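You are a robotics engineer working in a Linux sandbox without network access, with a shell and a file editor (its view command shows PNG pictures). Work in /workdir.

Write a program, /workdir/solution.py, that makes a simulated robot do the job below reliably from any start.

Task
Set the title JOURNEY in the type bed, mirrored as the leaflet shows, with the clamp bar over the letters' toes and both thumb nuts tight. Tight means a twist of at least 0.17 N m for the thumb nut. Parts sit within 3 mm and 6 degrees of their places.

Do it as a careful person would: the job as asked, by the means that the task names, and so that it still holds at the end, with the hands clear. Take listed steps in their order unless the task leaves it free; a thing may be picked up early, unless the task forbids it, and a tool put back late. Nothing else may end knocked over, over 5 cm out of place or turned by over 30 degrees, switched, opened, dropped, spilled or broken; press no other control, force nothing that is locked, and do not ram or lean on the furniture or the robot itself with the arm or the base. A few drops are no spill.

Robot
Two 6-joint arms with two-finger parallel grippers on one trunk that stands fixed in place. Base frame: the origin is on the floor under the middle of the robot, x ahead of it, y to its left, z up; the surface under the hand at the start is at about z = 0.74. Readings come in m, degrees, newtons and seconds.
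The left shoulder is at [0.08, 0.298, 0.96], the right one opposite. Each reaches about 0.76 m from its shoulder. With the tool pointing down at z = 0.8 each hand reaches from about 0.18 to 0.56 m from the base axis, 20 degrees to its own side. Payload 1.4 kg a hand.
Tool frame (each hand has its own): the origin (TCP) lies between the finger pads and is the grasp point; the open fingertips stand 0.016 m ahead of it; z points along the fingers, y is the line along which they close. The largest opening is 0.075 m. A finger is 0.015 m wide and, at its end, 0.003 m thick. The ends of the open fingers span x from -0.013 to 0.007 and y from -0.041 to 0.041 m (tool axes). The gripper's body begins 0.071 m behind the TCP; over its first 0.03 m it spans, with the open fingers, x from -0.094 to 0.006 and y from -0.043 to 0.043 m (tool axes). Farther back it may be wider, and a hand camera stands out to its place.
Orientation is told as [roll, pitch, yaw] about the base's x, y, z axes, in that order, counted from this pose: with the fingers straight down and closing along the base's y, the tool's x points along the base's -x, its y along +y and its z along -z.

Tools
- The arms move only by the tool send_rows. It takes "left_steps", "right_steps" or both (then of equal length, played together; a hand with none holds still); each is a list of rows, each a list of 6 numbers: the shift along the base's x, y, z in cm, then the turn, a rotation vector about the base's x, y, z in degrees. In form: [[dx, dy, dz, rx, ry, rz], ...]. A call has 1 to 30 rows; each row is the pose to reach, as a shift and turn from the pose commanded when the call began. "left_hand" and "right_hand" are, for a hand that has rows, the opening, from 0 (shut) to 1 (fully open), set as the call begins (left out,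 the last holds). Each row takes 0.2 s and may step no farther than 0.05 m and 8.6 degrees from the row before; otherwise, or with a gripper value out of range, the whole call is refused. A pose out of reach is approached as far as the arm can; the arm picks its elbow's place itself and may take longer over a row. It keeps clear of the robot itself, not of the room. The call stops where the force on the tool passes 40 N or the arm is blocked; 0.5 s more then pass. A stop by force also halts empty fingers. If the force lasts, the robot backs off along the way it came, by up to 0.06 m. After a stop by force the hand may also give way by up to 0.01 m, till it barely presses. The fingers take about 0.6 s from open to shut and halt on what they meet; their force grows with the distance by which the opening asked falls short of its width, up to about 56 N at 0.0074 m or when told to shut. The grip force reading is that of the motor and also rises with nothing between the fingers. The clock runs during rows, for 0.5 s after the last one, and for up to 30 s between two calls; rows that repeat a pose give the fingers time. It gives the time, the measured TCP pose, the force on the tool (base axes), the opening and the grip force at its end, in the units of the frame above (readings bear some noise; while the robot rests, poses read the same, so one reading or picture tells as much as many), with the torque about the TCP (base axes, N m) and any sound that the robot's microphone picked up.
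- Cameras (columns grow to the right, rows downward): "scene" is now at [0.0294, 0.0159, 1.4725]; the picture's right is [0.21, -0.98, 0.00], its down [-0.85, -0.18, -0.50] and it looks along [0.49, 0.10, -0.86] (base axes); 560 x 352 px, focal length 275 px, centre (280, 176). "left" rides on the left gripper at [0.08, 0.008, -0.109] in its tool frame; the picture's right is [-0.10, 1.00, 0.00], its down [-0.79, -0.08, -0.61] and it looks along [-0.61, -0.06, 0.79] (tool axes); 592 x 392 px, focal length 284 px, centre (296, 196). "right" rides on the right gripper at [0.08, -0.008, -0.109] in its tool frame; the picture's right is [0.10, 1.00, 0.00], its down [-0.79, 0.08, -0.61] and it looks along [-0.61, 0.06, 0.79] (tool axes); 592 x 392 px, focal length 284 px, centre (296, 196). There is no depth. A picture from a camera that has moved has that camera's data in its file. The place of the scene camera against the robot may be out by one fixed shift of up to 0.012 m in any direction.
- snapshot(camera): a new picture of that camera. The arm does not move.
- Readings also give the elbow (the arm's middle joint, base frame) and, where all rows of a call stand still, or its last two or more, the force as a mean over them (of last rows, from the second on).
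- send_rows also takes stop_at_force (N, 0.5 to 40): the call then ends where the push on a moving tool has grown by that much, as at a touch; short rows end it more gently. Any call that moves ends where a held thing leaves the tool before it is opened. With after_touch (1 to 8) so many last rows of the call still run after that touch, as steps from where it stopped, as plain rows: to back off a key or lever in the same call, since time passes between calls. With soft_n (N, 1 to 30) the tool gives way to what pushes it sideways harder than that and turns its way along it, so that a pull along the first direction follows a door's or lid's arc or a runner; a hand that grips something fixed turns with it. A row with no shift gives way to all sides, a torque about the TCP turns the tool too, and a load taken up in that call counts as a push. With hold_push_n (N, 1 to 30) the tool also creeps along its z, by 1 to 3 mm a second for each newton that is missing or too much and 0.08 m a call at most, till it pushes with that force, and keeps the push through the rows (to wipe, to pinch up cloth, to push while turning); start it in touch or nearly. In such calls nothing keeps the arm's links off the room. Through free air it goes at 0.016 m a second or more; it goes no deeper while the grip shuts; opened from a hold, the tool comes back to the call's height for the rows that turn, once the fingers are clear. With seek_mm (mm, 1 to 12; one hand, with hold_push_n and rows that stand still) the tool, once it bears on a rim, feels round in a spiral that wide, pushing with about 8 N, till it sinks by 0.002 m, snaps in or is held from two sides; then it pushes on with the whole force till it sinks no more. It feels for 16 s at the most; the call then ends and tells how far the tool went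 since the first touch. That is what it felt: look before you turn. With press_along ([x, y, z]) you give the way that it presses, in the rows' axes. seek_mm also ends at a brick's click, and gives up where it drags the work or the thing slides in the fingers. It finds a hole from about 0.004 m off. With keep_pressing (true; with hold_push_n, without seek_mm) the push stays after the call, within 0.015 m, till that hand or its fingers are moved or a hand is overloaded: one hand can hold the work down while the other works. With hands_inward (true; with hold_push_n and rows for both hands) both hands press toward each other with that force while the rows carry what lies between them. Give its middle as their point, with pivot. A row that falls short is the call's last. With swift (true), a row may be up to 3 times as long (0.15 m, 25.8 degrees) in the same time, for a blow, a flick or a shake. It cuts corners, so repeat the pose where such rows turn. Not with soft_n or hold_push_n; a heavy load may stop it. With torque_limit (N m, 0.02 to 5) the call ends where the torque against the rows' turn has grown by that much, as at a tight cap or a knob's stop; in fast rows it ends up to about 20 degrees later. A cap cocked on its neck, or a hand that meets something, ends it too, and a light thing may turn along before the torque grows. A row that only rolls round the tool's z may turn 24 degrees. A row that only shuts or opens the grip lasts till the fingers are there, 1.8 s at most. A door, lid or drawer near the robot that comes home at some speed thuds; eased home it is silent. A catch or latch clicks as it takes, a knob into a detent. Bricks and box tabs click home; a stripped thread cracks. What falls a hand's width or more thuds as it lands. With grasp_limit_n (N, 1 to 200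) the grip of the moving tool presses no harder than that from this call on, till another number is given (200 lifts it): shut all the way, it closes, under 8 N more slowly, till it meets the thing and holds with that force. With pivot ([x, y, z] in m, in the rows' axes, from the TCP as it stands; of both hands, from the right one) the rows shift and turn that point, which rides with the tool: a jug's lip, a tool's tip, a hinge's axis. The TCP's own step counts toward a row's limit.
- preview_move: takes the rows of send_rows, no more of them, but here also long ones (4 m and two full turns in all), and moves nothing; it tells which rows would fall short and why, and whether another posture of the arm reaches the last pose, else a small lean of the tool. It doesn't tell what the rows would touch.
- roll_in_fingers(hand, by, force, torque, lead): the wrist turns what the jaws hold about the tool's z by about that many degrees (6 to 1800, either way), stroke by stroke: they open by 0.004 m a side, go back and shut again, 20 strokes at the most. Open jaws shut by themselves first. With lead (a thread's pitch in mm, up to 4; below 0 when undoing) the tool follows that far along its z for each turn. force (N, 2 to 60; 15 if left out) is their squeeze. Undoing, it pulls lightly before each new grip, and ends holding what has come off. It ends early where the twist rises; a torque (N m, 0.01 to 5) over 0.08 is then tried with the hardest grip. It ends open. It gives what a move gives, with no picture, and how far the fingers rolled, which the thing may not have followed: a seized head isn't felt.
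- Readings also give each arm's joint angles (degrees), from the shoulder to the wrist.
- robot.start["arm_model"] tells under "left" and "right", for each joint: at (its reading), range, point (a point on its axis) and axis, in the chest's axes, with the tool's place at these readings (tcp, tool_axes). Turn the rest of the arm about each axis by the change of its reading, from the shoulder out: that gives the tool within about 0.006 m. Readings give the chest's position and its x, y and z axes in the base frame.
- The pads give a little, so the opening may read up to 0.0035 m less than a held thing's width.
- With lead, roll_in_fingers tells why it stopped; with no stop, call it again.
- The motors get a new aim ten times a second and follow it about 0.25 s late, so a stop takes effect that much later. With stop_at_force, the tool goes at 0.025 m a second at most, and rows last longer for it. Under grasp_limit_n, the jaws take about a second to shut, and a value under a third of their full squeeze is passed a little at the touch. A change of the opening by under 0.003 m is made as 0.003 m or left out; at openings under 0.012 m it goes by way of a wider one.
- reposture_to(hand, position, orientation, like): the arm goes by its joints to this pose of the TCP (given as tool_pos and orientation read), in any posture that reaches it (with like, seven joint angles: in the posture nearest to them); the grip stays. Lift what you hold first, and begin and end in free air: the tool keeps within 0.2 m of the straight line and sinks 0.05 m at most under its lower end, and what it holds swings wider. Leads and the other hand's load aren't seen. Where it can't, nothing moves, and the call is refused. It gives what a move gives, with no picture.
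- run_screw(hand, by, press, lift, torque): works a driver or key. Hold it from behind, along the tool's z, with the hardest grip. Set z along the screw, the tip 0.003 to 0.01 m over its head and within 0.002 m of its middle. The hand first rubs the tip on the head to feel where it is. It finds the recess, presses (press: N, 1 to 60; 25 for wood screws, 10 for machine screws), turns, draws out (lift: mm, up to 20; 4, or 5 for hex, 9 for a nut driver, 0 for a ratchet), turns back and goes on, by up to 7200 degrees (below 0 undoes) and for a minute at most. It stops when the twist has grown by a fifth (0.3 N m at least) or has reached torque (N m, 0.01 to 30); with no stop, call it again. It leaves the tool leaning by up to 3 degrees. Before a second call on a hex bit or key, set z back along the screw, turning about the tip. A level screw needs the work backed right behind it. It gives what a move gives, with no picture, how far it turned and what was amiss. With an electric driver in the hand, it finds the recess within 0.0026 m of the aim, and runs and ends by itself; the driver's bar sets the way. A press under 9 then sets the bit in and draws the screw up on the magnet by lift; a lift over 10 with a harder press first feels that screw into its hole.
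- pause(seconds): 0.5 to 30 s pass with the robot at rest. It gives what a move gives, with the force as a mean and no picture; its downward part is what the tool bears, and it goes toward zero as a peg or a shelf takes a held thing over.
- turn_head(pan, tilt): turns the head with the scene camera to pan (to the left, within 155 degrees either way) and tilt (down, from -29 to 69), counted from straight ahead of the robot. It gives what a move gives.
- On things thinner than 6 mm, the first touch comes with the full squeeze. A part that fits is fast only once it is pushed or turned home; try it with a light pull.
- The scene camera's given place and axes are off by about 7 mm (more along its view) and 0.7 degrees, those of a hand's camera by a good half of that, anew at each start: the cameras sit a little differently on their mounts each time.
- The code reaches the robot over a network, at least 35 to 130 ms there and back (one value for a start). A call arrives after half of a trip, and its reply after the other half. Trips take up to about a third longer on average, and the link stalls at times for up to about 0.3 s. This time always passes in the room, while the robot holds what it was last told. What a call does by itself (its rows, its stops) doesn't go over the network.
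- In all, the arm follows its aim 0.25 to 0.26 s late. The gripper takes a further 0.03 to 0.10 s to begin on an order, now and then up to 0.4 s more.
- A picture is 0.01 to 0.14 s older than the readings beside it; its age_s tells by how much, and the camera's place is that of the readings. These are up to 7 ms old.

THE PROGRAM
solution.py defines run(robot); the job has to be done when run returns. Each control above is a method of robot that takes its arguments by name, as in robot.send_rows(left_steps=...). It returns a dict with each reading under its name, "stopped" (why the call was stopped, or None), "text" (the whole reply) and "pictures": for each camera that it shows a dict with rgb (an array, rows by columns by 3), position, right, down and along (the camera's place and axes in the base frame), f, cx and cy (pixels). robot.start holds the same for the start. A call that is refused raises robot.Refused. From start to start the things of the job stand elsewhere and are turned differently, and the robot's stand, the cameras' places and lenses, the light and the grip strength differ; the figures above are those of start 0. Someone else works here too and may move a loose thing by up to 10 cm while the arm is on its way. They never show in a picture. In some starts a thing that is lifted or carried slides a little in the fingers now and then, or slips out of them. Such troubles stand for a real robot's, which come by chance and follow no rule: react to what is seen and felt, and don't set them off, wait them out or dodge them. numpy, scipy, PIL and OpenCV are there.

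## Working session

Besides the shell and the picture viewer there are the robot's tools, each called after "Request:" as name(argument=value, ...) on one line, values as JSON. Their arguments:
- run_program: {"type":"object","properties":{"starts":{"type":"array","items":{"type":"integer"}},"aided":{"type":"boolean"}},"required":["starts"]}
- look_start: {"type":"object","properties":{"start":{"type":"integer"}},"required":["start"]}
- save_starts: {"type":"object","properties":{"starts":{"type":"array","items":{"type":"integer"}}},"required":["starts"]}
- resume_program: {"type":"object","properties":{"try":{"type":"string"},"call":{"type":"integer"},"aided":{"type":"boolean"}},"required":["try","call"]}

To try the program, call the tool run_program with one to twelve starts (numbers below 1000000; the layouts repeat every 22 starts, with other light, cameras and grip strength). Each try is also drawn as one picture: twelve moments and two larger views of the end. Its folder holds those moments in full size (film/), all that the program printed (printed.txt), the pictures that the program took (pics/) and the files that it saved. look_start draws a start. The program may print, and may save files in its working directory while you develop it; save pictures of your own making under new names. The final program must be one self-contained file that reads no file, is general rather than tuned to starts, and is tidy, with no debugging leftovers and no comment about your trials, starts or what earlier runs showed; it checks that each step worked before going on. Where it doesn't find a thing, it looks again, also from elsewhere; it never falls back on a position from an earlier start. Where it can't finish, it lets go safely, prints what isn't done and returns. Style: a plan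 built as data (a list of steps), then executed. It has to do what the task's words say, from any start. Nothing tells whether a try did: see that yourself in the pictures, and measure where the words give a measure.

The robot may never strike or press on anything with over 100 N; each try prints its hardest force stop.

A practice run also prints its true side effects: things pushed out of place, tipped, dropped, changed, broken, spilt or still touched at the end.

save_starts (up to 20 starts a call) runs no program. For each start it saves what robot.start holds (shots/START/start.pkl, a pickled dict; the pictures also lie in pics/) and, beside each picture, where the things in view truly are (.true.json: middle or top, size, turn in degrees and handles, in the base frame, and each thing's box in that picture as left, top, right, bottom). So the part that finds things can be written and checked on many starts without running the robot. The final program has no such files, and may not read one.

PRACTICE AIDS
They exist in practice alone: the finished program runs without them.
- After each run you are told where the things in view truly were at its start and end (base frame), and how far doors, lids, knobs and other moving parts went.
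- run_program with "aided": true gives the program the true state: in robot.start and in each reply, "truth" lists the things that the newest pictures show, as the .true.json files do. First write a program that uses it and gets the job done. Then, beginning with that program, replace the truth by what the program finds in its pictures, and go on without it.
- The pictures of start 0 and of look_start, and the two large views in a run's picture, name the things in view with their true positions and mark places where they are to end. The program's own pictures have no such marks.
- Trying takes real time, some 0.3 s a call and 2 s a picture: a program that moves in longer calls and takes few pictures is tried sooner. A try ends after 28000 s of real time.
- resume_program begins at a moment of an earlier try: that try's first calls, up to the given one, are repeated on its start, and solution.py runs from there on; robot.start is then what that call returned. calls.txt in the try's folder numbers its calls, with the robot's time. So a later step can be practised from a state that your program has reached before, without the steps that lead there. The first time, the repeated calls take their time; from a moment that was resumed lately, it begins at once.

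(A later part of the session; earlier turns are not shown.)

```bash
cd /workdir && cat src/b_shapes.py
```

```text
# ---------------------------------------------------------------- models of the things

class Shape:
    """Edge points for the cameras, and boxes and upright cylinders that hide edges and keep the hand off."""

    def __init__(self, step):
        self.step = step
        self.points, self.tangents, self.outward, self.corners = (np.zeros((0, 3)) for _ in range(4))
        self.boxes, self.cylinders = [], []
        self.glyph = None

    @property
    def middle(self):
        return (self.corners.min(0) + self.corners.max(0)) / 2

    def edge(self, points, tangents, outward):
        self.points = np.r_[self.points, points]
        self.tangents = np.r_[self.tangents, np.broadcast_to(unit(tangents), points.shape)]
        self.outward = np.r_[self.outward, np.broadcast_to(unit(outward), points.shape)]

    def line(self, a, b, outward):
        span = np.subtract(b, a)
        count = max(2, round(length(span) / self.step))
        self.edge(a + np.outer((np.arange(count) + 0.5) / count, span), span, outward)

    def ring(self, middle, radius, up, out=1):
        turns = np.linspace(0, 2 * np.pi, max(12, round(2 * np.pi * radius / min(self.step, 2.5))), endpoint=False)
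        rays = np.c_[np.cos(turns), np.sin(turns), 0 * turns]
        self.edge(middle + radius * rays, np.cross((0, 0, 1), rays), rays * out + (0, 0, up))

    def prism(self, outline, axis, low, high, foot=-1):
        """The edges of an anticlockwise outline drawn out along an axis; foot=1 if it stands on another part."""
        def place(point, along):
            return np.roll([along, *point], axis)
        outline = np.array(outline, float)
        spans = np.roll(outline, -1, 0) - outline
        normals = unit(np.c_[spans[:, 1], -spans[:, 0]])
        for point, span, normal, before in zip(outline, spans, normals, np.roll(normals, 1, 0)):
            self.line(place(point, high), place(point + span, high), place(normal, 1))
            self.line(place(point, low), place(point + span, low), place(normal, foot))
            self.line(place(point, low), place(point, high), place(normal + before, 0))

    def box(self, low, high):
        self.boxes.append(np.sort([low, high], 0).astype(float))
        self.corners = np.r_[self.corners, list(itertools.product(*zip(low, high)))]

    def slab(self, x, y, z, foot=-1):
        self.prism([(x[0], y[0]), (x[1], y[0]), (x[1], y[1]), (x[0], y[1])], 2, *z, foot)
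        self.box(*zip(x, y, z))

    def cylinder(self, x, y, radius, low, high):
        self.cylinders.append((x, y, radius, low, high))
        turns = np.linspace(0, 2 * np.pi, 16, endpoint=False)
        self.corners = np.r_[self.corners, [(x + radius * np.cos(t), y + radius * np.sin(t), z)
                                            for t in turns for z in (low, high)]]

    def distance(self, points):
        """How far points lie outside the solid; below zero inside it."""
        gaps = [np.abs(points - box.mean(0)) - (box[1] - box[0]) / 2 for box in self.boxes]
        gaps += [np.stack([length(points[..., :2] - (x, y)) - radius,
                           np.abs(points[..., 2] - (low + high) / 2) - (high - low) / 2], -1)
                 for x, y, radius, low, high in self.cylinders]
        return np.min([length(np.maximum(gap, 0)) + np.minimum(gap.max(-1), 0) for gap in gaps], 0)

    def hides(self, points, eye):
        sight = eye - points
        sight[np.abs(sight) < 1e-9] = 1e-9
        hidden = np.zeros(len(points), bool)
        for box in self.boxes:
            ends = (box[:, None] - points) / sight
            hidden |= np.maximum(ends.min(0).max(1), 0) < ends.max(0).min(1)
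        for x, y, radius, low, high in self.cylinders:
            off = points[:, :2] - (x, y)
            a, b = (sight[:, :2] ** 2).sum(1), (off * sight[:, :2]).sum(1)
            root = np.sqrt(np.maximum(b * b - a * ((off ** 2).sum(1) - radius ** 2), 0))
            ends = (np.array([[low], [high]]) - points[:, 2]) / sight[:, 2]
            enters = np.maximum(np.maximum((-b - root) / a, ends.min(0)), 0)
            hidden |= enters < np.minimum((root - b) / a, ends.max(0))
        return hidden

    def shows_glyph(self, eye):
        return self.glyph is not None and unit(eye - (0, 0, FACE))[2] > 0.3

    def seen_from(self, eye):
        """The edge points that show from there, the cylinders' outlines among them, and their tangents."""
        parts = [(self.points, self.tangents, self.outward)]
        for x, y, radius, low, high in self.cylinders:
            heights = np.linspace(low, high, 2 + round((high - low) / 2))[1:-1]
            spread = math.acos(min(1.0, radius / max(length(eye[:2] - (x, y)), 1e-6)))
            for turn in math.atan2(eye[1] - y, eye[0] - x) + np.array([-spread, spread]):
                out = np.tile((math.cos(turn), math.sin(turn), 0), (len(heights), 1))
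                parts.append((radius * out + (x, y, 0) + np.outer(heights, (0, 0, 1)), out * 0 + (0, 0, 1), out))
        points, tangents, outward = map(np.vstack, zip(*parts))
        shown = ~self.hides(points + 0.05 * outward, eye)
        if self.shows_glyph(eye):
            return np.r_[points[shown], self.glyph.points], np.r_[tangents[shown], self.glyph.tangents]
        return points[shown], tangents[shown]


def arc(x, y, a, b, start, end, count=9):
    turns = np.radians(np.linspace(start, end, count))
    return list(zip(x + a * np.cos(turns), y + b * np.sin(turns)))


# A letter's frame: origin under the middle of its body, y from toe to head, the mirrored glyph on top.
BODY, FACE, HALF_DEPTH, TOE, TOE_HEIGHT, STROKE = 20.5, 23.0, 13.0, 6.0, 4.6, 1.72
WIDTHS = dict(J=16, O=22, U=20, R=20, N=22, E=18, Y=24, A=24, S=18)
STROKES = dict(
    J=[[(1, 1)] + arc(0, -0.37, 1, 0.63, 0, -169)],
    O=[arc(0, 0, 1, 1, 0, 360, 21)],
    U=[[(-1, 1)] + arc(0, -0.35, 1, 0.65, 180, 360) + [(1, 1)]],
    R=[[(-1, -1), (-1, 1)] + arc(0.02, 0.455, 0.84, 0.545, 90, -90) + [(-1, -0.09)], [(-0.08, -0.09), (1, -1)]],
    N=[[(-1, -1), (-1, 1), (1, -1), (1, 1)]],
    E=[[(1, 1), (-1, 1), (-1, -1), (1, -1)], [(-1, 0), (0.5, 0)]],
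    Y=[[(-1, 1), (0, -0.1), (1, 1)], [(0, -0.1), (0, -1)]],
    A=[[(-1, -1), (0, 1), (1, -1)], [(-0.7, -0.4), (0.7, -0.4)]],
    S=[arc(0, 0.5, 1, 0.5, 23, 270) + arc(0, -0.5, 1, 0.5, 90, -159)[1:]])


class Glyph:
    """The outline of a letter's mirrored strokes, and a grid over its face that tells where the ink is."""

    def __init__(self, name):
        half = WIDTHS[name] / 2
        lines = [np.array(stroke) * (3.27 - half, 9.63) for stroke in STROKES[name]]
        self.segments = [pair for line in lines for pair in zip(line, line[1:])]
        rim = []
        for a, b in self.segments:
            along, count = unit(b - a), max(1, round(length(b - a) / 1.8))
            across = np.array([-along[1], along[0]])
            rim += [(a + (b - a) * (i + 0.5) / count + k * STROKE * across, along)
                    for i in range(count) for k in (-1, 1)]
            rim += [(a - STROKE * along, across), (b + STROKE * along, across)]
        points, tangents = map(np.array, zip(*rim))
        outer = self.off_stroke(points) > -0.15
        self.points, self.tangents = np.insert(points[outer], 2, FACE, 1), np.insert(tangents[outer], 2, 0, 1)
        self.grid = np.array(list(itertools.product(np.arange(1 - half, half), np.arange(-12, 13), [FACE])))
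        self.ink = self.inked(self.grid[:, :2])

    def off_stroke(self, points):
        return np.min([length(points - a - np.clip((points - a) @ (b - a) / length(b - a) ** 2, 0, 1)[:, None]
                              * (b - a)) for a, b in self.segments], 0) - STROKE

    def inked(self, points):
        return np.clip(0.5 - self.off_stroke(points), 0, 1)


def letter_shape(width, name=None):
    shape, tip = Shape(2), -HALF_DEPTH - TOE
    shape.prism([(tip, 0), (HALF_DEPTH, 0), (HALF_DEPTH, BODY), (-HALF_DEPTH, BODY), (-HALF_DEPTH, TOE_HEIGHT),
                 (tip, TOE_HEIGHT)], 0, -width / 2, width / 2)
    shape.box((-width / 2, -HALF_DEPTH, 0), (width / 2, HALF_DEPTH, BODY))
    shape.box((-width / 2, tip, 0), (width / 2, -HALF_DEPTH, TOE_HEIGHT))
    shape.corners = np.r_[shape.corners, [(x * (width / 2 - 2), y * 11, FACE) for x in (-1, 1) for y in (-1, 1)]]
    shape.glyph = Glyph(name) if name else None
    return shape


# The bed's frame: origin on the table under its middle, x toward the first letter, y toward the rear fence.
FLOOR, LEDGE_TOP, FENCE_TOP, STUD_TOP = 10.0, 14.7, 20.0, 35.0
POCKET_END, REAR, REAR_BACK, STUD_X, STUD_Y = 73.0, 28.4, 35.9, 101.2, -14.3
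BAR_THICKNESS, KNOB_RADIUS, KNOB_TOP = 8.0, 7.8, 29.5
NUT_RADIUS, HUB_RADIUS, HUB_HEIGHT, NUT_HEIGHT = 12.5, 6.6, 6.0, 18.0
BOARD_THICKNESS = 8.0


def bed_shape():
    shape, inner, outer = Shape(4), POCKET_END, 79.7
    shape.slab((-117, 117), (-42, 42), (0, FLOOR))
    shape.slab((-115.3, 115.3), (-28.8, -5.6), (FLOOR, LEDGE_TOP), 1)
    shape.prism([(-outer, 3.1), (-inner, 3.1), (-inner, REAR), (inner, REAR), (inner, 3.1), (outer, 3.1),
                 (outer, REAR_BACK), (-outer, REAR_BACK)], 2, FLOOR, FENCE_TOP, 1)
    shape.box((-outer, REAR, FLOOR), (outer, REAR_BACK, FENCE_TOP))
    for k in (-1, 1):
        shape.box((k * inner, 3.1, FLOOR), (k * outer, REAR, FENCE_TOP))
        shape.cylinder(k * STUD_X, STUD_Y, 3, LEDGE_TOP, STUD_TOP - 1)
        shape.ring((k * STUD_X, STUD_Y, LEDGE_TOP), 3, 1)
    return shape


def bar_shape():
    shape = Shape(4)
    shape.slab((-113, 113), (-13.7, 13.7), (0, BAR_THICKNESS - 0.3))
    shape.cylinder(0, 0, KNOB_RADIUS, BAR_THICKNESS - 0.3, KNOB_TOP - 0.6)
    for height in (BAR_THICKNESS - 0.3, KNOB_TOP - 0.6):
        shape.ring((0, 0, height), KNOB_RADIUS, 1)
    for k in (-1, 1):
        shape.ring((k * STUD_X, 0, BAR_THICKNESS - 0.3), 3.5, 1, -1)
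    return shape


def nut_shape():
    shape = Shape(2)
    for radius, low, high in ((NUT_RADIUS, HUB_HEIGHT, NUT_HEIGHT), (HUB_RADIUS, 0, HUB_HEIGHT)):
        shape.cylinder(0, 0, radius, low, high)
        shape.ring((0, 0, low), radius, -1)
        shape.ring((0, 0, high), radius, 1)
    shape.ring((0, 0, NUT_HEIGHT), 3.05, 1, -1)
    shape.ring((0, 0, 0), 3.05, -1, -1)
    return shape


def board_shape(long, wide):
    shape = Shape(6)
    shape.slab((-long / 2, long / 2), (-wide / 2, wide / 2), (0, BOARD_THICKNESS))
    return shape


BOARDS = {"letter board": (190, 200), "clamp board": (245, 130)}
UNREAD = {f"letter {width} wide": width for width in sorted(set(WIDTHS.values()))}
SHAPES = {"bed": bed_shape(), "bar": bar_shape(), "nut": nut_shape(),
          **{name: board_shape(*size) for name, size in BOARDS.items()},
          **{name: letter_shape(width, name) for name, width in WIDTHS.items()},
          **{name: letter_shape(width) for name, width in UNREAD.items()}}
LETTERS = {**WIDTHS, **UNREAD}

# The ways in which things can lie on a flat top, upright first.
LETTER_RESTS = [rx(0), ry(90), ry(-90), rx(-90), rx(110), rx(180)]
NUT_RESTS = [rx(0), ry(48), ry(90), ry(180)]
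BAR_RESTS = [rx(0), rx(103), rx(-103)]


class Thing:
    def __init__(self, name, frame):
        self.name, self.pose = name, frame

    @property
    def shape(self):
        return SHAPES[self.name]

    @property
    def middle(self):
        return at(self.pose, self.shape.middle)

    def distance(self, points):
        return self.shape.distance(at(inv(self.pose), points))


def resting(shape, rotation, place, height):
    """The pose of a shape so turned, with its middle over a place and its lowest point at a height."""
    middle = at(pose(rotation), shape.middle)
    return pose(rotation, (*(place[:2] - middle[:2]), height - at(pose(rotation), shape.corners)[:, 2].min()))


# ---------------------------------------------------------------- the hand, in its tool frame

TIP, FULL_GAP = 16.0, 75.0
MOUNTS = {"left": move(80.3, 7.6, -109) @ rz(95.61) @ rx(-37.755),
          "right": move(80, -7.9, -109.6) @ rz(84.42) @ rx(-37.755)}


def finger_section(z):
    """A finger's back and front edge along x, and its thickness, at this place along the tool."""
    return (-7 - 0.82 * (TIP - z), np.interp(z, (-12, TIP), (7.3, 6)),
            np.interp(z, (-57, -40, -12, TIP), (25, 18.1, 6.8, 2.75)))


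def finger_corners(gap, sign, heights):
    return [(x, sign * (gap / 2 + y), z) for z in heights for back, front, thick in [finger_section(z)]
            for x, y in ((back, 0), (front, 0), (front, thick), (back, min(thick, 5)))]


def fingers_shape():
    """The edges of the fully open fingers that their own camera sees."""
    shape = Shape(2.5)
    for k in (-1, 1):
        inner = k * FULL_GAP / 2
        fronts = [(front, inner + k * thick, z) for z in (TIP, -12, -40) for _, front, thick in [finger_section(z)]]
        pad = [(6, inner, TIP), (-7, inner, TIP), (finger_section(-20)[0], inner + k, -20)]
        for a, b in itertools.chain(zip(fronts, fronts[1:]), zip(pad, pad[1:]), [(fronts[0], pad[0])]):
            shape.line(a, b, (0, 0, 1))
    return shape


@functools.cache
def hand_points(gap):
    """Points all over the fingers, the gripper's body, the wrist and the camera."""
    points = []
    for z in (16, 13, 10, 7, 4, 0, -6, -14, -24, -36, -50):
        back, front, thick = finger_section(z)
        points += [(x, k * (gap / 2 + y), z) for k in (-1, 1) for y in (0, thick)
                   for x in np.linspace(back, front, 4 if z == TIP or z < 4 else 2)]
    points += itertools.product((-96, -60, -25, 7), (-gap / 2 - 25, 0, gap / 2 + 25), (-52, -100))
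    points += itertools.product((-85, -5), (-40, 40), (-170,))
    points += [(x, y, z) for x, z in ((97, -96), (111, -114), (80, -140)) for y in (-29, 29)]
    return np.array(points, float)
```

```bash
cd /workdir && cat src/c_vision.py
```

```text
# ---------------------------------------------------------------- fitting models to a picture

def sample(image, pixels, how=cv2.INTER_LINEAR):
    pixels = np.asarray(pixels, np.float32)
    if pixels.size == 0:
        return np.zeros(pixels.shape[:-1] + image.shape[2:], image.dtype)
    values = cv2.remap(image, pixels.reshape(len(pixels), -1, 2), None, how)
    return values.reshape(pixels.shape[:-1] + image.shape[2:])


class View:
    """A picture, the pose of its camera, and a mask of the pixels that nothing known covers."""

    def __init__(self, picture, camera):
        self.picture, self.camera, self.eye = picture, camera, camera[:3, 3]
        self.f, self.centre = picture["f"], np.array([picture["cx"], picture["cy"]]) - 0.5
        self.colour = cv2.GaussianBlur(np.asarray(picture["rgb"], np.float32) + 25, (0, 0), 0.7)
        self.free = np.pad(np.ones(np.subtract(self.colour.shape[:2], 4), np.uint8), 2)

    def pixels(self, points):
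        local = (points - self.eye) @ self.camera[:3, :3]
        return local[..., :2] / np.maximum(local[..., 2:], 1) * self.f + self.centre

    def on_plane(self, pixel, height):
        ray = self.camera[:3, :3] @ np.r_[(pixel - self.centre) / self.f, 1]
        return self.eye + ray * (height - self.eye[2]) / min(ray[2], -1e-3)

    def shows(self, points):
        return sample(self.free, self.pixels(points), cv2.INTER_NEAREST) > 0

    def cover(self, points, rim=2):
        hull = cv2.convexHull(np.clip(np.round(self.pixels(points)), -3000, 3000).astype(np.int32))
        cv2.fillConvexPoly(self.free, hull, 0)
        cv2.polylines(self.free, [hull], True, 0, 2 * rim)

    def without(self, things):
        """The same view with these things masked out."""
        other = View(self.picture, self.camera)
        other.free = self.free.copy()
        for thing in things:
            for part in np.split(thing.shape.corners, [8]) if thing.name == "bar" else [thing.shape.corners]:
                other.cover(at(thing.pose, part))
        return other

    def warmth(self):
        """About 0 on the table and on ink, 0.5 on wood, 1 on brass."""
        return np.log(self.colour[..., 0] / self.colour[..., 2])

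    def edge_maps(self):
        """For eight directions, how near each pixel lies to an edge that runs across that direction."""
        dx, dy = (cv2.Sobel(np.log(self.colour), -1, *order, scale=1 / 8) for order in ((1, 0), (0, 1)))
        xx, xy, yy = (dx * dx).sum(2), (dx * dy).sum(2), (dy * dy).sum(2)
        strength = (xx + yy) / (xx + yy + 0.06 ** 2) * cv2.erode(self.free, np.ones((3, 3)))
        maps = []
        for turn in np.arange(8) * np.pi / 8:
            c, s = math.cos(turn), math.sin(turn)
            share = (xx * c * c + 2 * xy * c * s + yy * s * s) / (xx + yy + 1e-9)
            near = cv2.blur(cv2.dilate((strength * share ** 6).astype(np.float32), np.ones((3, 3))), (5, 5))
            maps.append(np.where(self.free, near, 0.2))
        return np.array(maps)

    def edges_of(self, shape, frame):
        points, tangents = shape.seen_from(at(inv(frame), self.eye))
        return at(frame, points), tangents @ frame[:3, :3].T

    def probe(self, points, tangents, reach):
        """For model edge points: their normals in the picture, the way to the best edge there, and its weight."""
        pixels = self.pixels(points)
        along = unit(self.pixels(points + 0.1 * tangents) - pixels)
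        normals = np.c_[-along[:, 1], along[:, 0]]
        steps = np.arange(-math.ceil(2.2 * reach) - 1, math.ceil(2.2 * reach) + 1.01, 0.5)
        rungs = pixels[:, None] + steps[None, :, None] * normals[:, None]
        profile = sum(sample(self.colour, rungs + k * along[:, None]) for k in (-1.3, 0, 1.3)) / 3
        slope = length(profile[:, 2:] - profile[:, :-2]) * sample(self.free, rungs[:, 1:-1], cv2.INTER_NEAREST)
        before, here, after = slope[:, :-2], slope[:, 1:-1], slope[:, 2:]
        peak = (here > before) & (here >= after) & (before > 0) & (after > 0)
        offsets = steps[2:-2] + peak * 0.25 * (before - after) / np.minimum(before - 2 * here + after, -1e-6)
        contrast = (here / np.maximum(profile[:, 2:-2].mean(2), 1)) ** 2
        weights = peak * contrast / (contrast + 0.06 ** 2) * np.exp(-0.5 * (offsets / reach) ** 2)
        best = np.arange(len(points)), weights.argmax(1)
        return normals, offsets[best], weights[best]

    def fit(self, shape, frame, trust, reaches=(3, 2, 2, 1.5, 1, 1), expected=None):
        """Pulls a model onto the picture's edges; trust tells how firmly it is held near the expected pose."""
        expected = frame if expected is None else expected
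        for reach in reaches:
            points, tangents = self.edges_of(shape, frame)
            shown = self.shows(points)
            if shown.sum() < 12:
                return Fit(frame, 0.0, 0.0, trust)
            points = points[shown]
            normals, offsets, weights = self.probe(points, tangents[shown], reach)
            local = (points - self.eye) @ self.camera[:3, :3]
            pull = np.c_[normals, -(normals * local[:, :2]).sum(1) / local[:, 2]] * self.f / local[:, 2:]
            pull = pull @ self.camera[:3, :3].T
            jacobian = np.c_[np.radians(np.cross(points - frame[:3, 3], pull)), pull]
            drift, misfit = trust @ apart(frame, expected), 0
            for _ in range(3):
                weighted = jacobian.T * (weights / (0.7 * reach) ** 2 / (1 + (misfit / (0.5 * reach)) ** 2))
                change = np.linalg.solve(weighted @ jacobian + trust, weighted @ offsets - drift)
                misfit = offsets - jacobian @ change
            frame = nudge(frame, change)
        return Fit(frame, weights.mean(), shown.mean(), weighted @ jacobian)

    def scan(self, shape, frame, shifts, most=120):
        """The shift that lays a model best on the picture's edges: the shifted pose and a rough score."""
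        points, tangents = self.edges_of(shape, frame)
        along = self.pixels(points + 0.1 * tangents) - self.pixels(points)
        bins = np.round(np.arctan2(along[:, 1], along[:, 0]) / np.pi * 8 + 4).astype(int) % 8
        rarity = np.bincount(bins, minlength=8)[bins] ** -0.5
        chosen = np.searchsorted(np.cumsum(rarity) / rarity.sum(), (np.arange(most) + 0.5) / most)
        axes = self.camera[:3, :3]
        x, y, z = (((points[chosen] - self.eye) @ axes).T[:, None].astype(np.float32)
                   + (shifts @ axes).T[..., None].astype(np.float32))
        scale = np.float32(self.f) / np.maximum(z, 1)
        height, width = self.free.shape
        columns = np.clip(x * scale + np.float32(self.centre[0] + 0.5), 0, width - 1).astype(np.int32)
        rows = np.clip(y * scale + np.float32(self.centre[1] + 0.5), 0, height - 1).astype(np.int32)
        scores = self.edge_maps.take((bins[chosen] * height + rows) * width + columns).mean(1)
        return move(*shifts[scores.argmax()]) @ frame, scores.max()

    def search(self, shape, frames, shifts, trust, keep, reaches=(4, 3, 2, 2, 1.5, 1, 1)):
        """Scans every guess and fits the most promising ones; the best fit comes first."""
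        rough = sorted((self.scan(shape, frame, shifts) for frame in frames), key=lambda pair: -pair[1])
        return sorted((self.fit(shape, frame, trust, reaches) for frame, _ in rough[:keep]), key=lambda f: -f.score)

    def ink_match(self, glyph, frame):
        """How well the dark, pale pattern on a letter's face agrees with a glyph, from -1 to 1."""
        points = at(frame, glyph.grid)
        shown = self.shows(points)
        if shown.mean() < 0.6:
            return 0.0
        colour = sample(self.colour, self.pixels(points[shown]))
        return float(np.nan_to_num(np.corrcoef(glyph.ink[shown], colour[:, 2] - 1.5 * colour[:, 0])[0, 1]))


class Fit:
    def __init__(self, frame, score, shown, information):
        self.pose, self.score, self.shown, self.information = frame, score, shown, information
```

```bash
cd /workdir && cat dev/exp.py && cat dev/hand.py && cat dev/mont.py && cat summ.py && python3 summ.py 0 && python3 summ.py 15
```

```text
def path(side,q0,q1):
    n=1
    while True:
        p0,R0_=fk(side,q0); p1,R1=fk(side,q1); out=[(p0,R0_)]
        for t in np.arange(1,n+1)/n:
            p,R=fk(side,q0+(q1-q0)*t); p[2]=max(p[2],p0[2]+(p1[2]-p0[2])*t); out.append((p,R))
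        if all(np.linalg.norm(a[0]-b[0])<.04 and Rot.from_matrix(a[1]@b[1].T).magnitude()<.14 for a,b in zip(out,out[1:])): return out[1:]
        n+=1
class A(Arm):
    def play(s,poses,**kw):
        while poses:
            m=30 if len(poses)<=30 and Rot.from_matrix(poses[-1][1]@s.R.T).magnitude()<.5 else 20
            ch,poses=poses[:m],poses[m:]
            rows=[list(np.r_[(p-s.p)*100,Rot.from_matrix(R@s.R.T).as_rotvec(degrees=True)]) for p,R in ch]
            s.r=s.robot.send_rows(**{s.side+'_steps':rows},**kw); s.p,s.R=ch[-1]
        return s.r
    def to(s,q):
        ps=path(s.side,ik(s.side,s.p,s.R),q); r=s.play(ps+[ps[-1]])
        if np.linalg.norm(np.array(r[s.side+'_tool_pos'])-s.p)>0.015:
            print('short',s.p,r[s.side+'_tool_pos']); s.p=np.array(r[s.side+'_tool_pos']); s.R=rpy2R(r[s.side+'_orientation'])
            s.r=s.robot.reposture_to(hand=s.side,position=list(s.p),orientation=list(R2rpy(s.R)))
        return s.r
    def err(s,p,R): return np.r_[(np.array(s.r[s.side+'_tool_pos'])-p)*1e3,Rot.from_matrix(rpy2R(s.r[s.side+'_orientation'])@R.T).as_rotvec(degrees=True)]
def lean(r): return {k:v for k,v in r.items() if k not in('pictures','truth')}
from eng import *
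MOUNT=pickle.load(open('/tmp/M.pkl','rb'))
def toolT(r,side): return pose(rpy2R(r[side+'_orientation']),r[side+'_tool_pos'])
def fingers(gap):
    s=Shape(2e-3)
    for k in (-1,1):
        g=gap/2-0.44
        s.line((6,k*(g+2.75),16),(7.27,k*(g+6.79),-12.18),(0,k,0),12); s.line((7.27,k*(g+6.79),-12.18),(7.59,k*(g+18.12),-40),(0,k,0),12)
        s.line((6,k*(g+0.6),16),(6,k*(g+2.15),16),(0,0,1),2)
        s.line((6,k*g,16),(-7.13,k*(g+.15),15.95),(0,0,1),8); s.line((-7.13,k*(g+.15),15.95),(-36.47,k*(g+1.11),-20),(-1,0,0),16)
    return s
G3=np.array([(x,y,z) for x in np.arange(-10,11,1.) for y in np.arange(-8,9,1.) for z in np.arange(-10,11,1.)])*MM
def mount(pic,side):
    v=View(pic,MOUNT[side]); sh=fingers(75)
    T,q=fit(v,sh,pose(p=G3[scan(v,sh,np.eye(4),G3,3).argmax()]),prior(0.25,5),(3,2,2,1.5,1,1),np.eye(4))
    return inv(T)@MOUNT[side],q
def hull(v,pts,m,pad=2):
    cv2.fillConvexPoly(m,cv2.convexHull(np.round(v.pix(np.array(pts,float)*MM)).astype(np.int32)),1)
def mask(pic,M,gap):
    v=View(pic,M); m=np.zeros(v.free.shape,np.uint8); g=gap/2-.44
    for k in (-1,1):
        hull(v,[(6,k*g,16),(6,k*(g+2.8),16),(-7.1,k*g,16),(-7.1,k*(g+2.8),16),(7.3,k*(g+6.8),-12),(7.3,k*g,-12),(-30,k*g,-12)],m)
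        hull(v,[(7.3,k*(g+6.8),-12),(7.3,k*g,-12),(-30,k*g,-12),(7.6,k*(g+25),-57),(7.6,k*g,-57),(-67,k*g,-57),(-67,k*(g+6),-57)],m)
    hull(v,[(x,y,z) for x in (-90,7) for y in (-62,62) for z in (-58,-72)],m)
    return cv2.dilate(m,np.ones((5,5)))
BED=dict(bx=117,by=42,h=10,lx=115.3,ly0=-28.8,ly1=-5.6,lh=14.7,fxi=73,fxo=79.7,fy0=3.1,fyi=28.4,fyo=35.9,fh=20,sx=101.3,sy=-14.3,sh=34,sr=3)
import sys,pickle,numpy as np,cv2
def mont(ims,out,cols=3,scale=1,gamma=1,labels=None):
    o=[]
    for i,im in enumerate(ims):
        im=(255*(im/255.)**gamma).astype(np.uint8)
        if scale!=1: im=cv2.resize(im,None,fx=scale,fy=scale,interpolation=cv2.INTER_CUBIC)
        im=np.ascontiguousarray(im)
        cv2.putText(im,str(labels[i] if labels else i),(5,18),0,0.6,(255,255,0),2); o.append(im)
    H=max(i.shape[0] for i in o);W=max(i.shape[1] for i in o)
    rows=(len(o)+cols-1)//cols
    M=np.zeros((rows*H,cols*W,3),np.uint8)
    for i,im in enumerate(o): M[i//cols*H:i//cols*H+im.shape[0],i%cols*W:i%cols*W+im.shape[1]]=im
    cv2.imwrite(out,M[...,::-1])
def zoom(im,x0,y0,x1,y1,s,gamma=1,grid=20):
    c=(255*(im[y0:y1,x0:x1]/255.)**gamma).astype(np.uint8)
    c=cv2.resize(c,None,fx=s,fy=s,interpolation=cv2.INTER_CUBIC)
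    if grid:
        for x in range((x0+grid-1)//grid*grid,x1,grid):
            X=int((x-x0+.5)*s); cv2.putText(c,str(x),(X+2,10),0,0.4,(255,255,0),1)
            for y in range((y0+grid-1)//grid*grid,y1,grid):
                cv2.circle(c,(X,int((y-y0+.5)*s)),1,(0,255,0),-1)
        for y in range((y0+grid-1)//grid*grid,y1,grid):
            cv2.putText(c,str(y),(2,int((y-y0+.5)*s)-2),0,0.4,(255,255,0),1)
    return c
def stack(ims,out,vert=True):
    if vert:
        W=max(i.shape[1] for i in ims); M=np.vstack([np.pad(i,((0,0),(0,W-i.shape[1]),(0,0))) for i in ims])
    else:
        H=max(i.shape[0] for i in ims); M=np.hstack([np.pad(i,((0,H-i.shape[0]),(0,0),(0,0))) for i in ims])
    cv2.imwrite(out,M[...,::-1])
import json,glob,pickle,sys
for s in map(int,sys.argv[1:]):
    th={}
    for f in glob.glob(f'shots/{s}/pics/*.true.json'):
        for t in json.load(open(f))['things']:
            th[(t['name'],tuple(t['centre']))]=t
    d=pickle.load(open(f'shots/{s}/start.pkl','rb'))
    print('== start',s,d['left_tool_pos'],d['right_tool_pos'],d['head pan, tilt'],d['chest position'], [round(p['f']) for p in d['pictures'].values()])
    for k,t in sorted(th.items()):
        print('  ',t['name'][:12],t['centre'],t['size'][0] if 'letter' in t['name'] else '', t['yaw'],t['tilt'] or '',end=';')
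    print()
== start 0 [0.3413, 0.272, 1.0063] [0.27, -0.0357, 0.9598] [11.9, 59.8] [-0.0002, 0.0002, 0.96] [275, 284, 284]
   clamp bar [0.44, -0.123, 0.763]  2.0 ;   clamp board [0.465, -0.232, 0.744]  -90.0 ;   letter board [0.5, 0.29, 0.744] 0.19 -90.0 ;   spare letter [0.433, 0.23, 0.76] 0.024 -96.0 ;   spare letter [0.497, 0.35, 0.76] 0.018 -87.0 ;   thumb nut [0.472, -0.205, 0.757]  157.0 ;   thumb nut [0.525, -0.168, 0.757]  100.0 ;   type bed [0.434, 0.05, 0.758]  -65.0 ;   wood letter [0.305, 0.268, 0.752] 0.022 107.0 ;   wood letter [0.341, 0.376, 0.752] 0.022 146.0 ;   wood letter [0.388, 0.272, 0.756] 0.016 68.0 22;   wood letter [0.511, 0.282, 0.76] 0.02 -59.0 ;   wood letter [0.55, 0.334, 0.76] 0.018 -140.0 ;   wood letter [0.556, 0.197, 0.76] 0.02 49.0 ;   wood letter [0.589, 0.26, 0.76] 0.024 14.0 ;
== start 15 [0.2658, 0.457, 0.9592] [0.3049, -0.1342, 0.9603] [-6.6, 59.9] [-0.0, -0.0001, 0.9601] [280, 284, 284]
   clamp bar [0.507, -0.361, 0.763]  -85.0 ;   clamp board [0.475, -0.364, 0.744]  -85.0 ;   letter board [0.5, 0.19, 0.744] 0.19 -90.0 ;   spare letter [0.433, 0.13, 0.76] 0.024 -96.0 ;   spare letter [0.497, 0.25, 0.76] 0.018 -87.0 ;   thumb nut [0.374, -0.402, 0.749]  114.0 180;   thumb nut [0.458, -0.364, 0.757]  0.0 ;   type bed [0.496, -0.023, 0.758]  -171.0 ;   wood letter [0.332, 0.215, 0.752] 0.022 -124.0 ;   wood letter [0.422, 0.274, 0.76] 0.022 -86.0 ;   wood letter [0.434, 0.193, 0.76] 0.016 125.0 ;   wood letter [0.551, 0.149, 0.76] 0.02 7.0 ;   wood letter [0.557, 0.281, 0.76] 0.018 -101.0 ;   wood letter [0.559, 0.083, 0.756] 0.024 15.0 18;   wood letter [0.622, 0.24, 0.75] 0.02 -167.0 90;
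```

View /workdir/start0/pics/000_scene.png

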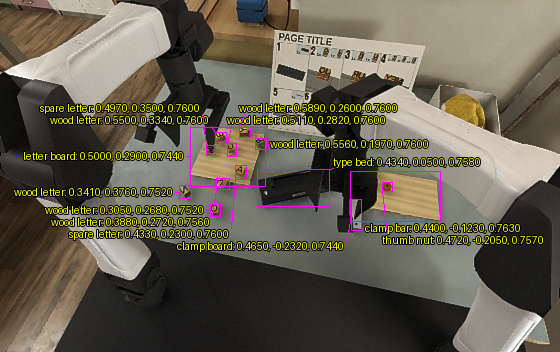

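```bash
cd /workdir && cat dev/ba.py | head -150; ls shots/0 shots/0/pics; cat shots/0/pics/*scene*.true.json | head -80
```

```text
from eng import *
def adjust(make,P,free,obs,sigmas=(2,1.5,1,1,0.8,0.8),lens=False,pp={}):
    """obs: list of dict(v,T,group,info,T0,kw); poses shared within a group move together (in camera frame)"""
    P=dict(P); groups=sorted({o['group'] for o in obs}); lp=np.zeros(2); P0=dict(P)
    for sg in sigmas:
        n=len(free)+2+6*len(groups); H=np.eye(n)*1e-2; g=np.zeros(n); rs=[]; done=set(); cache={}
        for o in obs:
            v,T=o['v'],o['T']; eye=at(inv(T),v.T[:3,3]); kw=o.get('kw',{}); key=str(kw)
            if key not in cache: cache[key]=[make(**P,**kw)]+[make(**{**P,k:P[k]+1e-3},**kw) for k in free]
            sh=cache[key]
            A,Tn,vis=sh[0].seen(eye,True); W=at(T,A); vis&=v.clear(v.pix(W)); W=W[vis]
            u,nn,off,w=probe(v,W,Tn[vis]@T[:3,:3].T,np.ceil(2.2*sg),sg)
            J=np.zeros((len(u),n))
            for i,k in enumerate(free):
                B=sh[i+1].seen(eye,True)[0]
                if len(B)==len(A): J[:,i]=((v.pix(at(T,B[vis]))-u)*nn).sum(1)/1e-3
            if lens:
                d=u-v.c; J[:,len(free)]=(d*nn).sum(1)*0.01; J[:,len(free)+1]=(d*nn).sum(1)*(d*d).sum(1)/v.f**2*0.01
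            q=(W-v.T[:3,3])@v.T[:3,:3]
            G=(np.c_[nn,-(nn*q[:,:2]).sum(1)/q[:,2]]*v.f/q[:,2:])@v.T[:3,:3].T
            j=len(free)+2+6*groups.index(o['group']); J[:,j:j+6]=np.c_[np.cross(W-T[:3,3],G),G]
            w=w/0.5**2; H+=J.T@(J*w[:,None]); g+=J.T@(w*off); rs+=list(off[w>1.5])
            if o['group'] not in done:
                done.add(o['group']); H[j:j+6,j:j+6]+=o['info']; g[j:j+6]-=o['info']@apart(T,o['T0'])
        for k,s in pp.items():
            i=free.index(k); H[i,i]+=1/s**2; g[i]-=(P[k]-P0[k])/s**2
        d=np.linalg.solve(H,g)
        for i,k in enumerate(free): P[k]=P[k]+d[i]
        for o in obs: j=len(free)+2+6*groups.index(o['group']); o['T']=nudge(o['T'],d[j:j+6])
    print('rms',np.std(rs),len(rs),'lens % (f,k1)',d[len(free):len(free)+2])
    sd=np.sqrt(np.diag(np.linalg.inv(H)))
    print({k:round(float(P[k]),2) for k in free}); print('sd',{k:round(float(s),2) for k,s in zip(free,sd)})
    return P
shots/0:
pics
start.pkl

shots/0/pics:
000_left.json
000_left.png
000_left.true.json
000_right.json
000_right.png
000_right.true.json
000_scene.json
000_scene.png
000_scene.true.json
{"time_s": 0.0, "things": [{"name": "type bed", "centre": [0.434, 0.05, 0.758], "size": [0.234, 0.084, 0.036], "yaw": -65.0, "tilt": 0, "foot_top_z": [0.74, 0.776], "box": [257, 169, 329, 206]}, {"name": "wood letter", "centre": [0.388, 0.272, 0.756], "size": [0.016, 0.032, 0.023], "yaw": 68.0, "tilt": 22, "foot_top_z": [0.74, 0.773], "box": [216, 178, 229, 189]}, {"name": "wood letter", "centre": [0.305, 0.268, 0.752], "size": [0.022, 0.032, 0.023], "yaw": 107.0, "tilt": 0, "foot_top_z": [0.74, 0.763], "box": [210, 204, 220, 216]}, {"name": "wood letter", "centre": [0.511, 0.282, 0.76], "size": [0.02, 0.032, 0.023], "yaw": -59.0, "tilt": 0, "foot_top_z":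 [0.748, 0.771], "box": [227, 143, 236, 156]}, {"name": "wood letter", "centre": [0.556, 0.197, 0.76], "size": [0.02, 0.032, 0.023], "yaw": 49.0, "tilt": 0, "foot_top_z": [0.748, 0.771], "box": [255, 138, 266, 149]}, {"name": "wood letter", "centre": [0.341, 0.376, 0.752], "size": [0.022, 0.032, 0.023], "yaw": 146.0, "tilt": 0, "foot_top_z": [0.74, 0.763], "box": [179, 185, 191, 198]}, {"name": "wood letter", "centre": [0.55, 0.334, 0.76], "size": [0.018, 0.032, 0.023], "yaw": -140.0, "tilt": 0, "foot_top_z": [0.748, 0.771], "box": [215, 132, 226, 143]}, {"name": "wood letter", "centre": [0.589, 0.26, 0.76], "size": [0.024, 0.032, 0.023], "yaw": 14.0, "tilt": 0, "foot_top_z": [0.748, 0.771], "box": [239, 127, 250, 137]}, {"name": "clamp bar", "centre": [0.44, -0.123, 0.763], "size": [0.226, 0.027, 0.03], "yaw": 2.0, "tilt": 0, "foot_top_z": [0.748, 0.778], "box": [351, 199, 361, 230]}, {"name": "thumb nut", "centre": [0.525, -0.168, 0.757], "size": [0.025, 0.025, 0.018], "yaw": 100.0, "tilt": 0, "foot_top_z": [0.748, 0.766]}, {"name": "thumb nut", "centre": [0.472, -0.205, 0.757], "size": [0.025, 0.025, 0.018], "yaw": 157.0, "tilt": 0, "foot_top_z": [0.748, 0.766], "box": [382, 182, 392, 191]}, {"name": "spare letter", "centre": [0.433, 0.23, 0.76], "size": [0.024, 0.032, 0.023], "yaw": -96.0, "tilt": 0, "foot_top_z": [0.748, 0.771], "box": [235, 165, 246, 179]}, {"name": "spare letter", "centre": [0.497, 0.35, 0.76], "size": [0.018, 0.032, 0.023], "yaw": -87.0, "tilt": 0, "foot_top_z": [0.748, 0.771], "box": [206, 145, 215, 155]}, {"name": "letter board", "centre": [0.5, 0.29, 0.744], "size": [0.19, 0.2, 0.008], "yaw": -90.0, "tilt": 0, "foot_top_z": [0.74, 0.748], "box": [190, 127, 265, 186]}, {"name": "clamp board", "centre": [0.465, -0.232, 0.744], "size": [0.245, 0.13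, 0.008], "yaw": -90.0, "tilt": 0, "foot_top_z": [0.74, 0.748], "box": [350, 171, 440, 221]}]}
```

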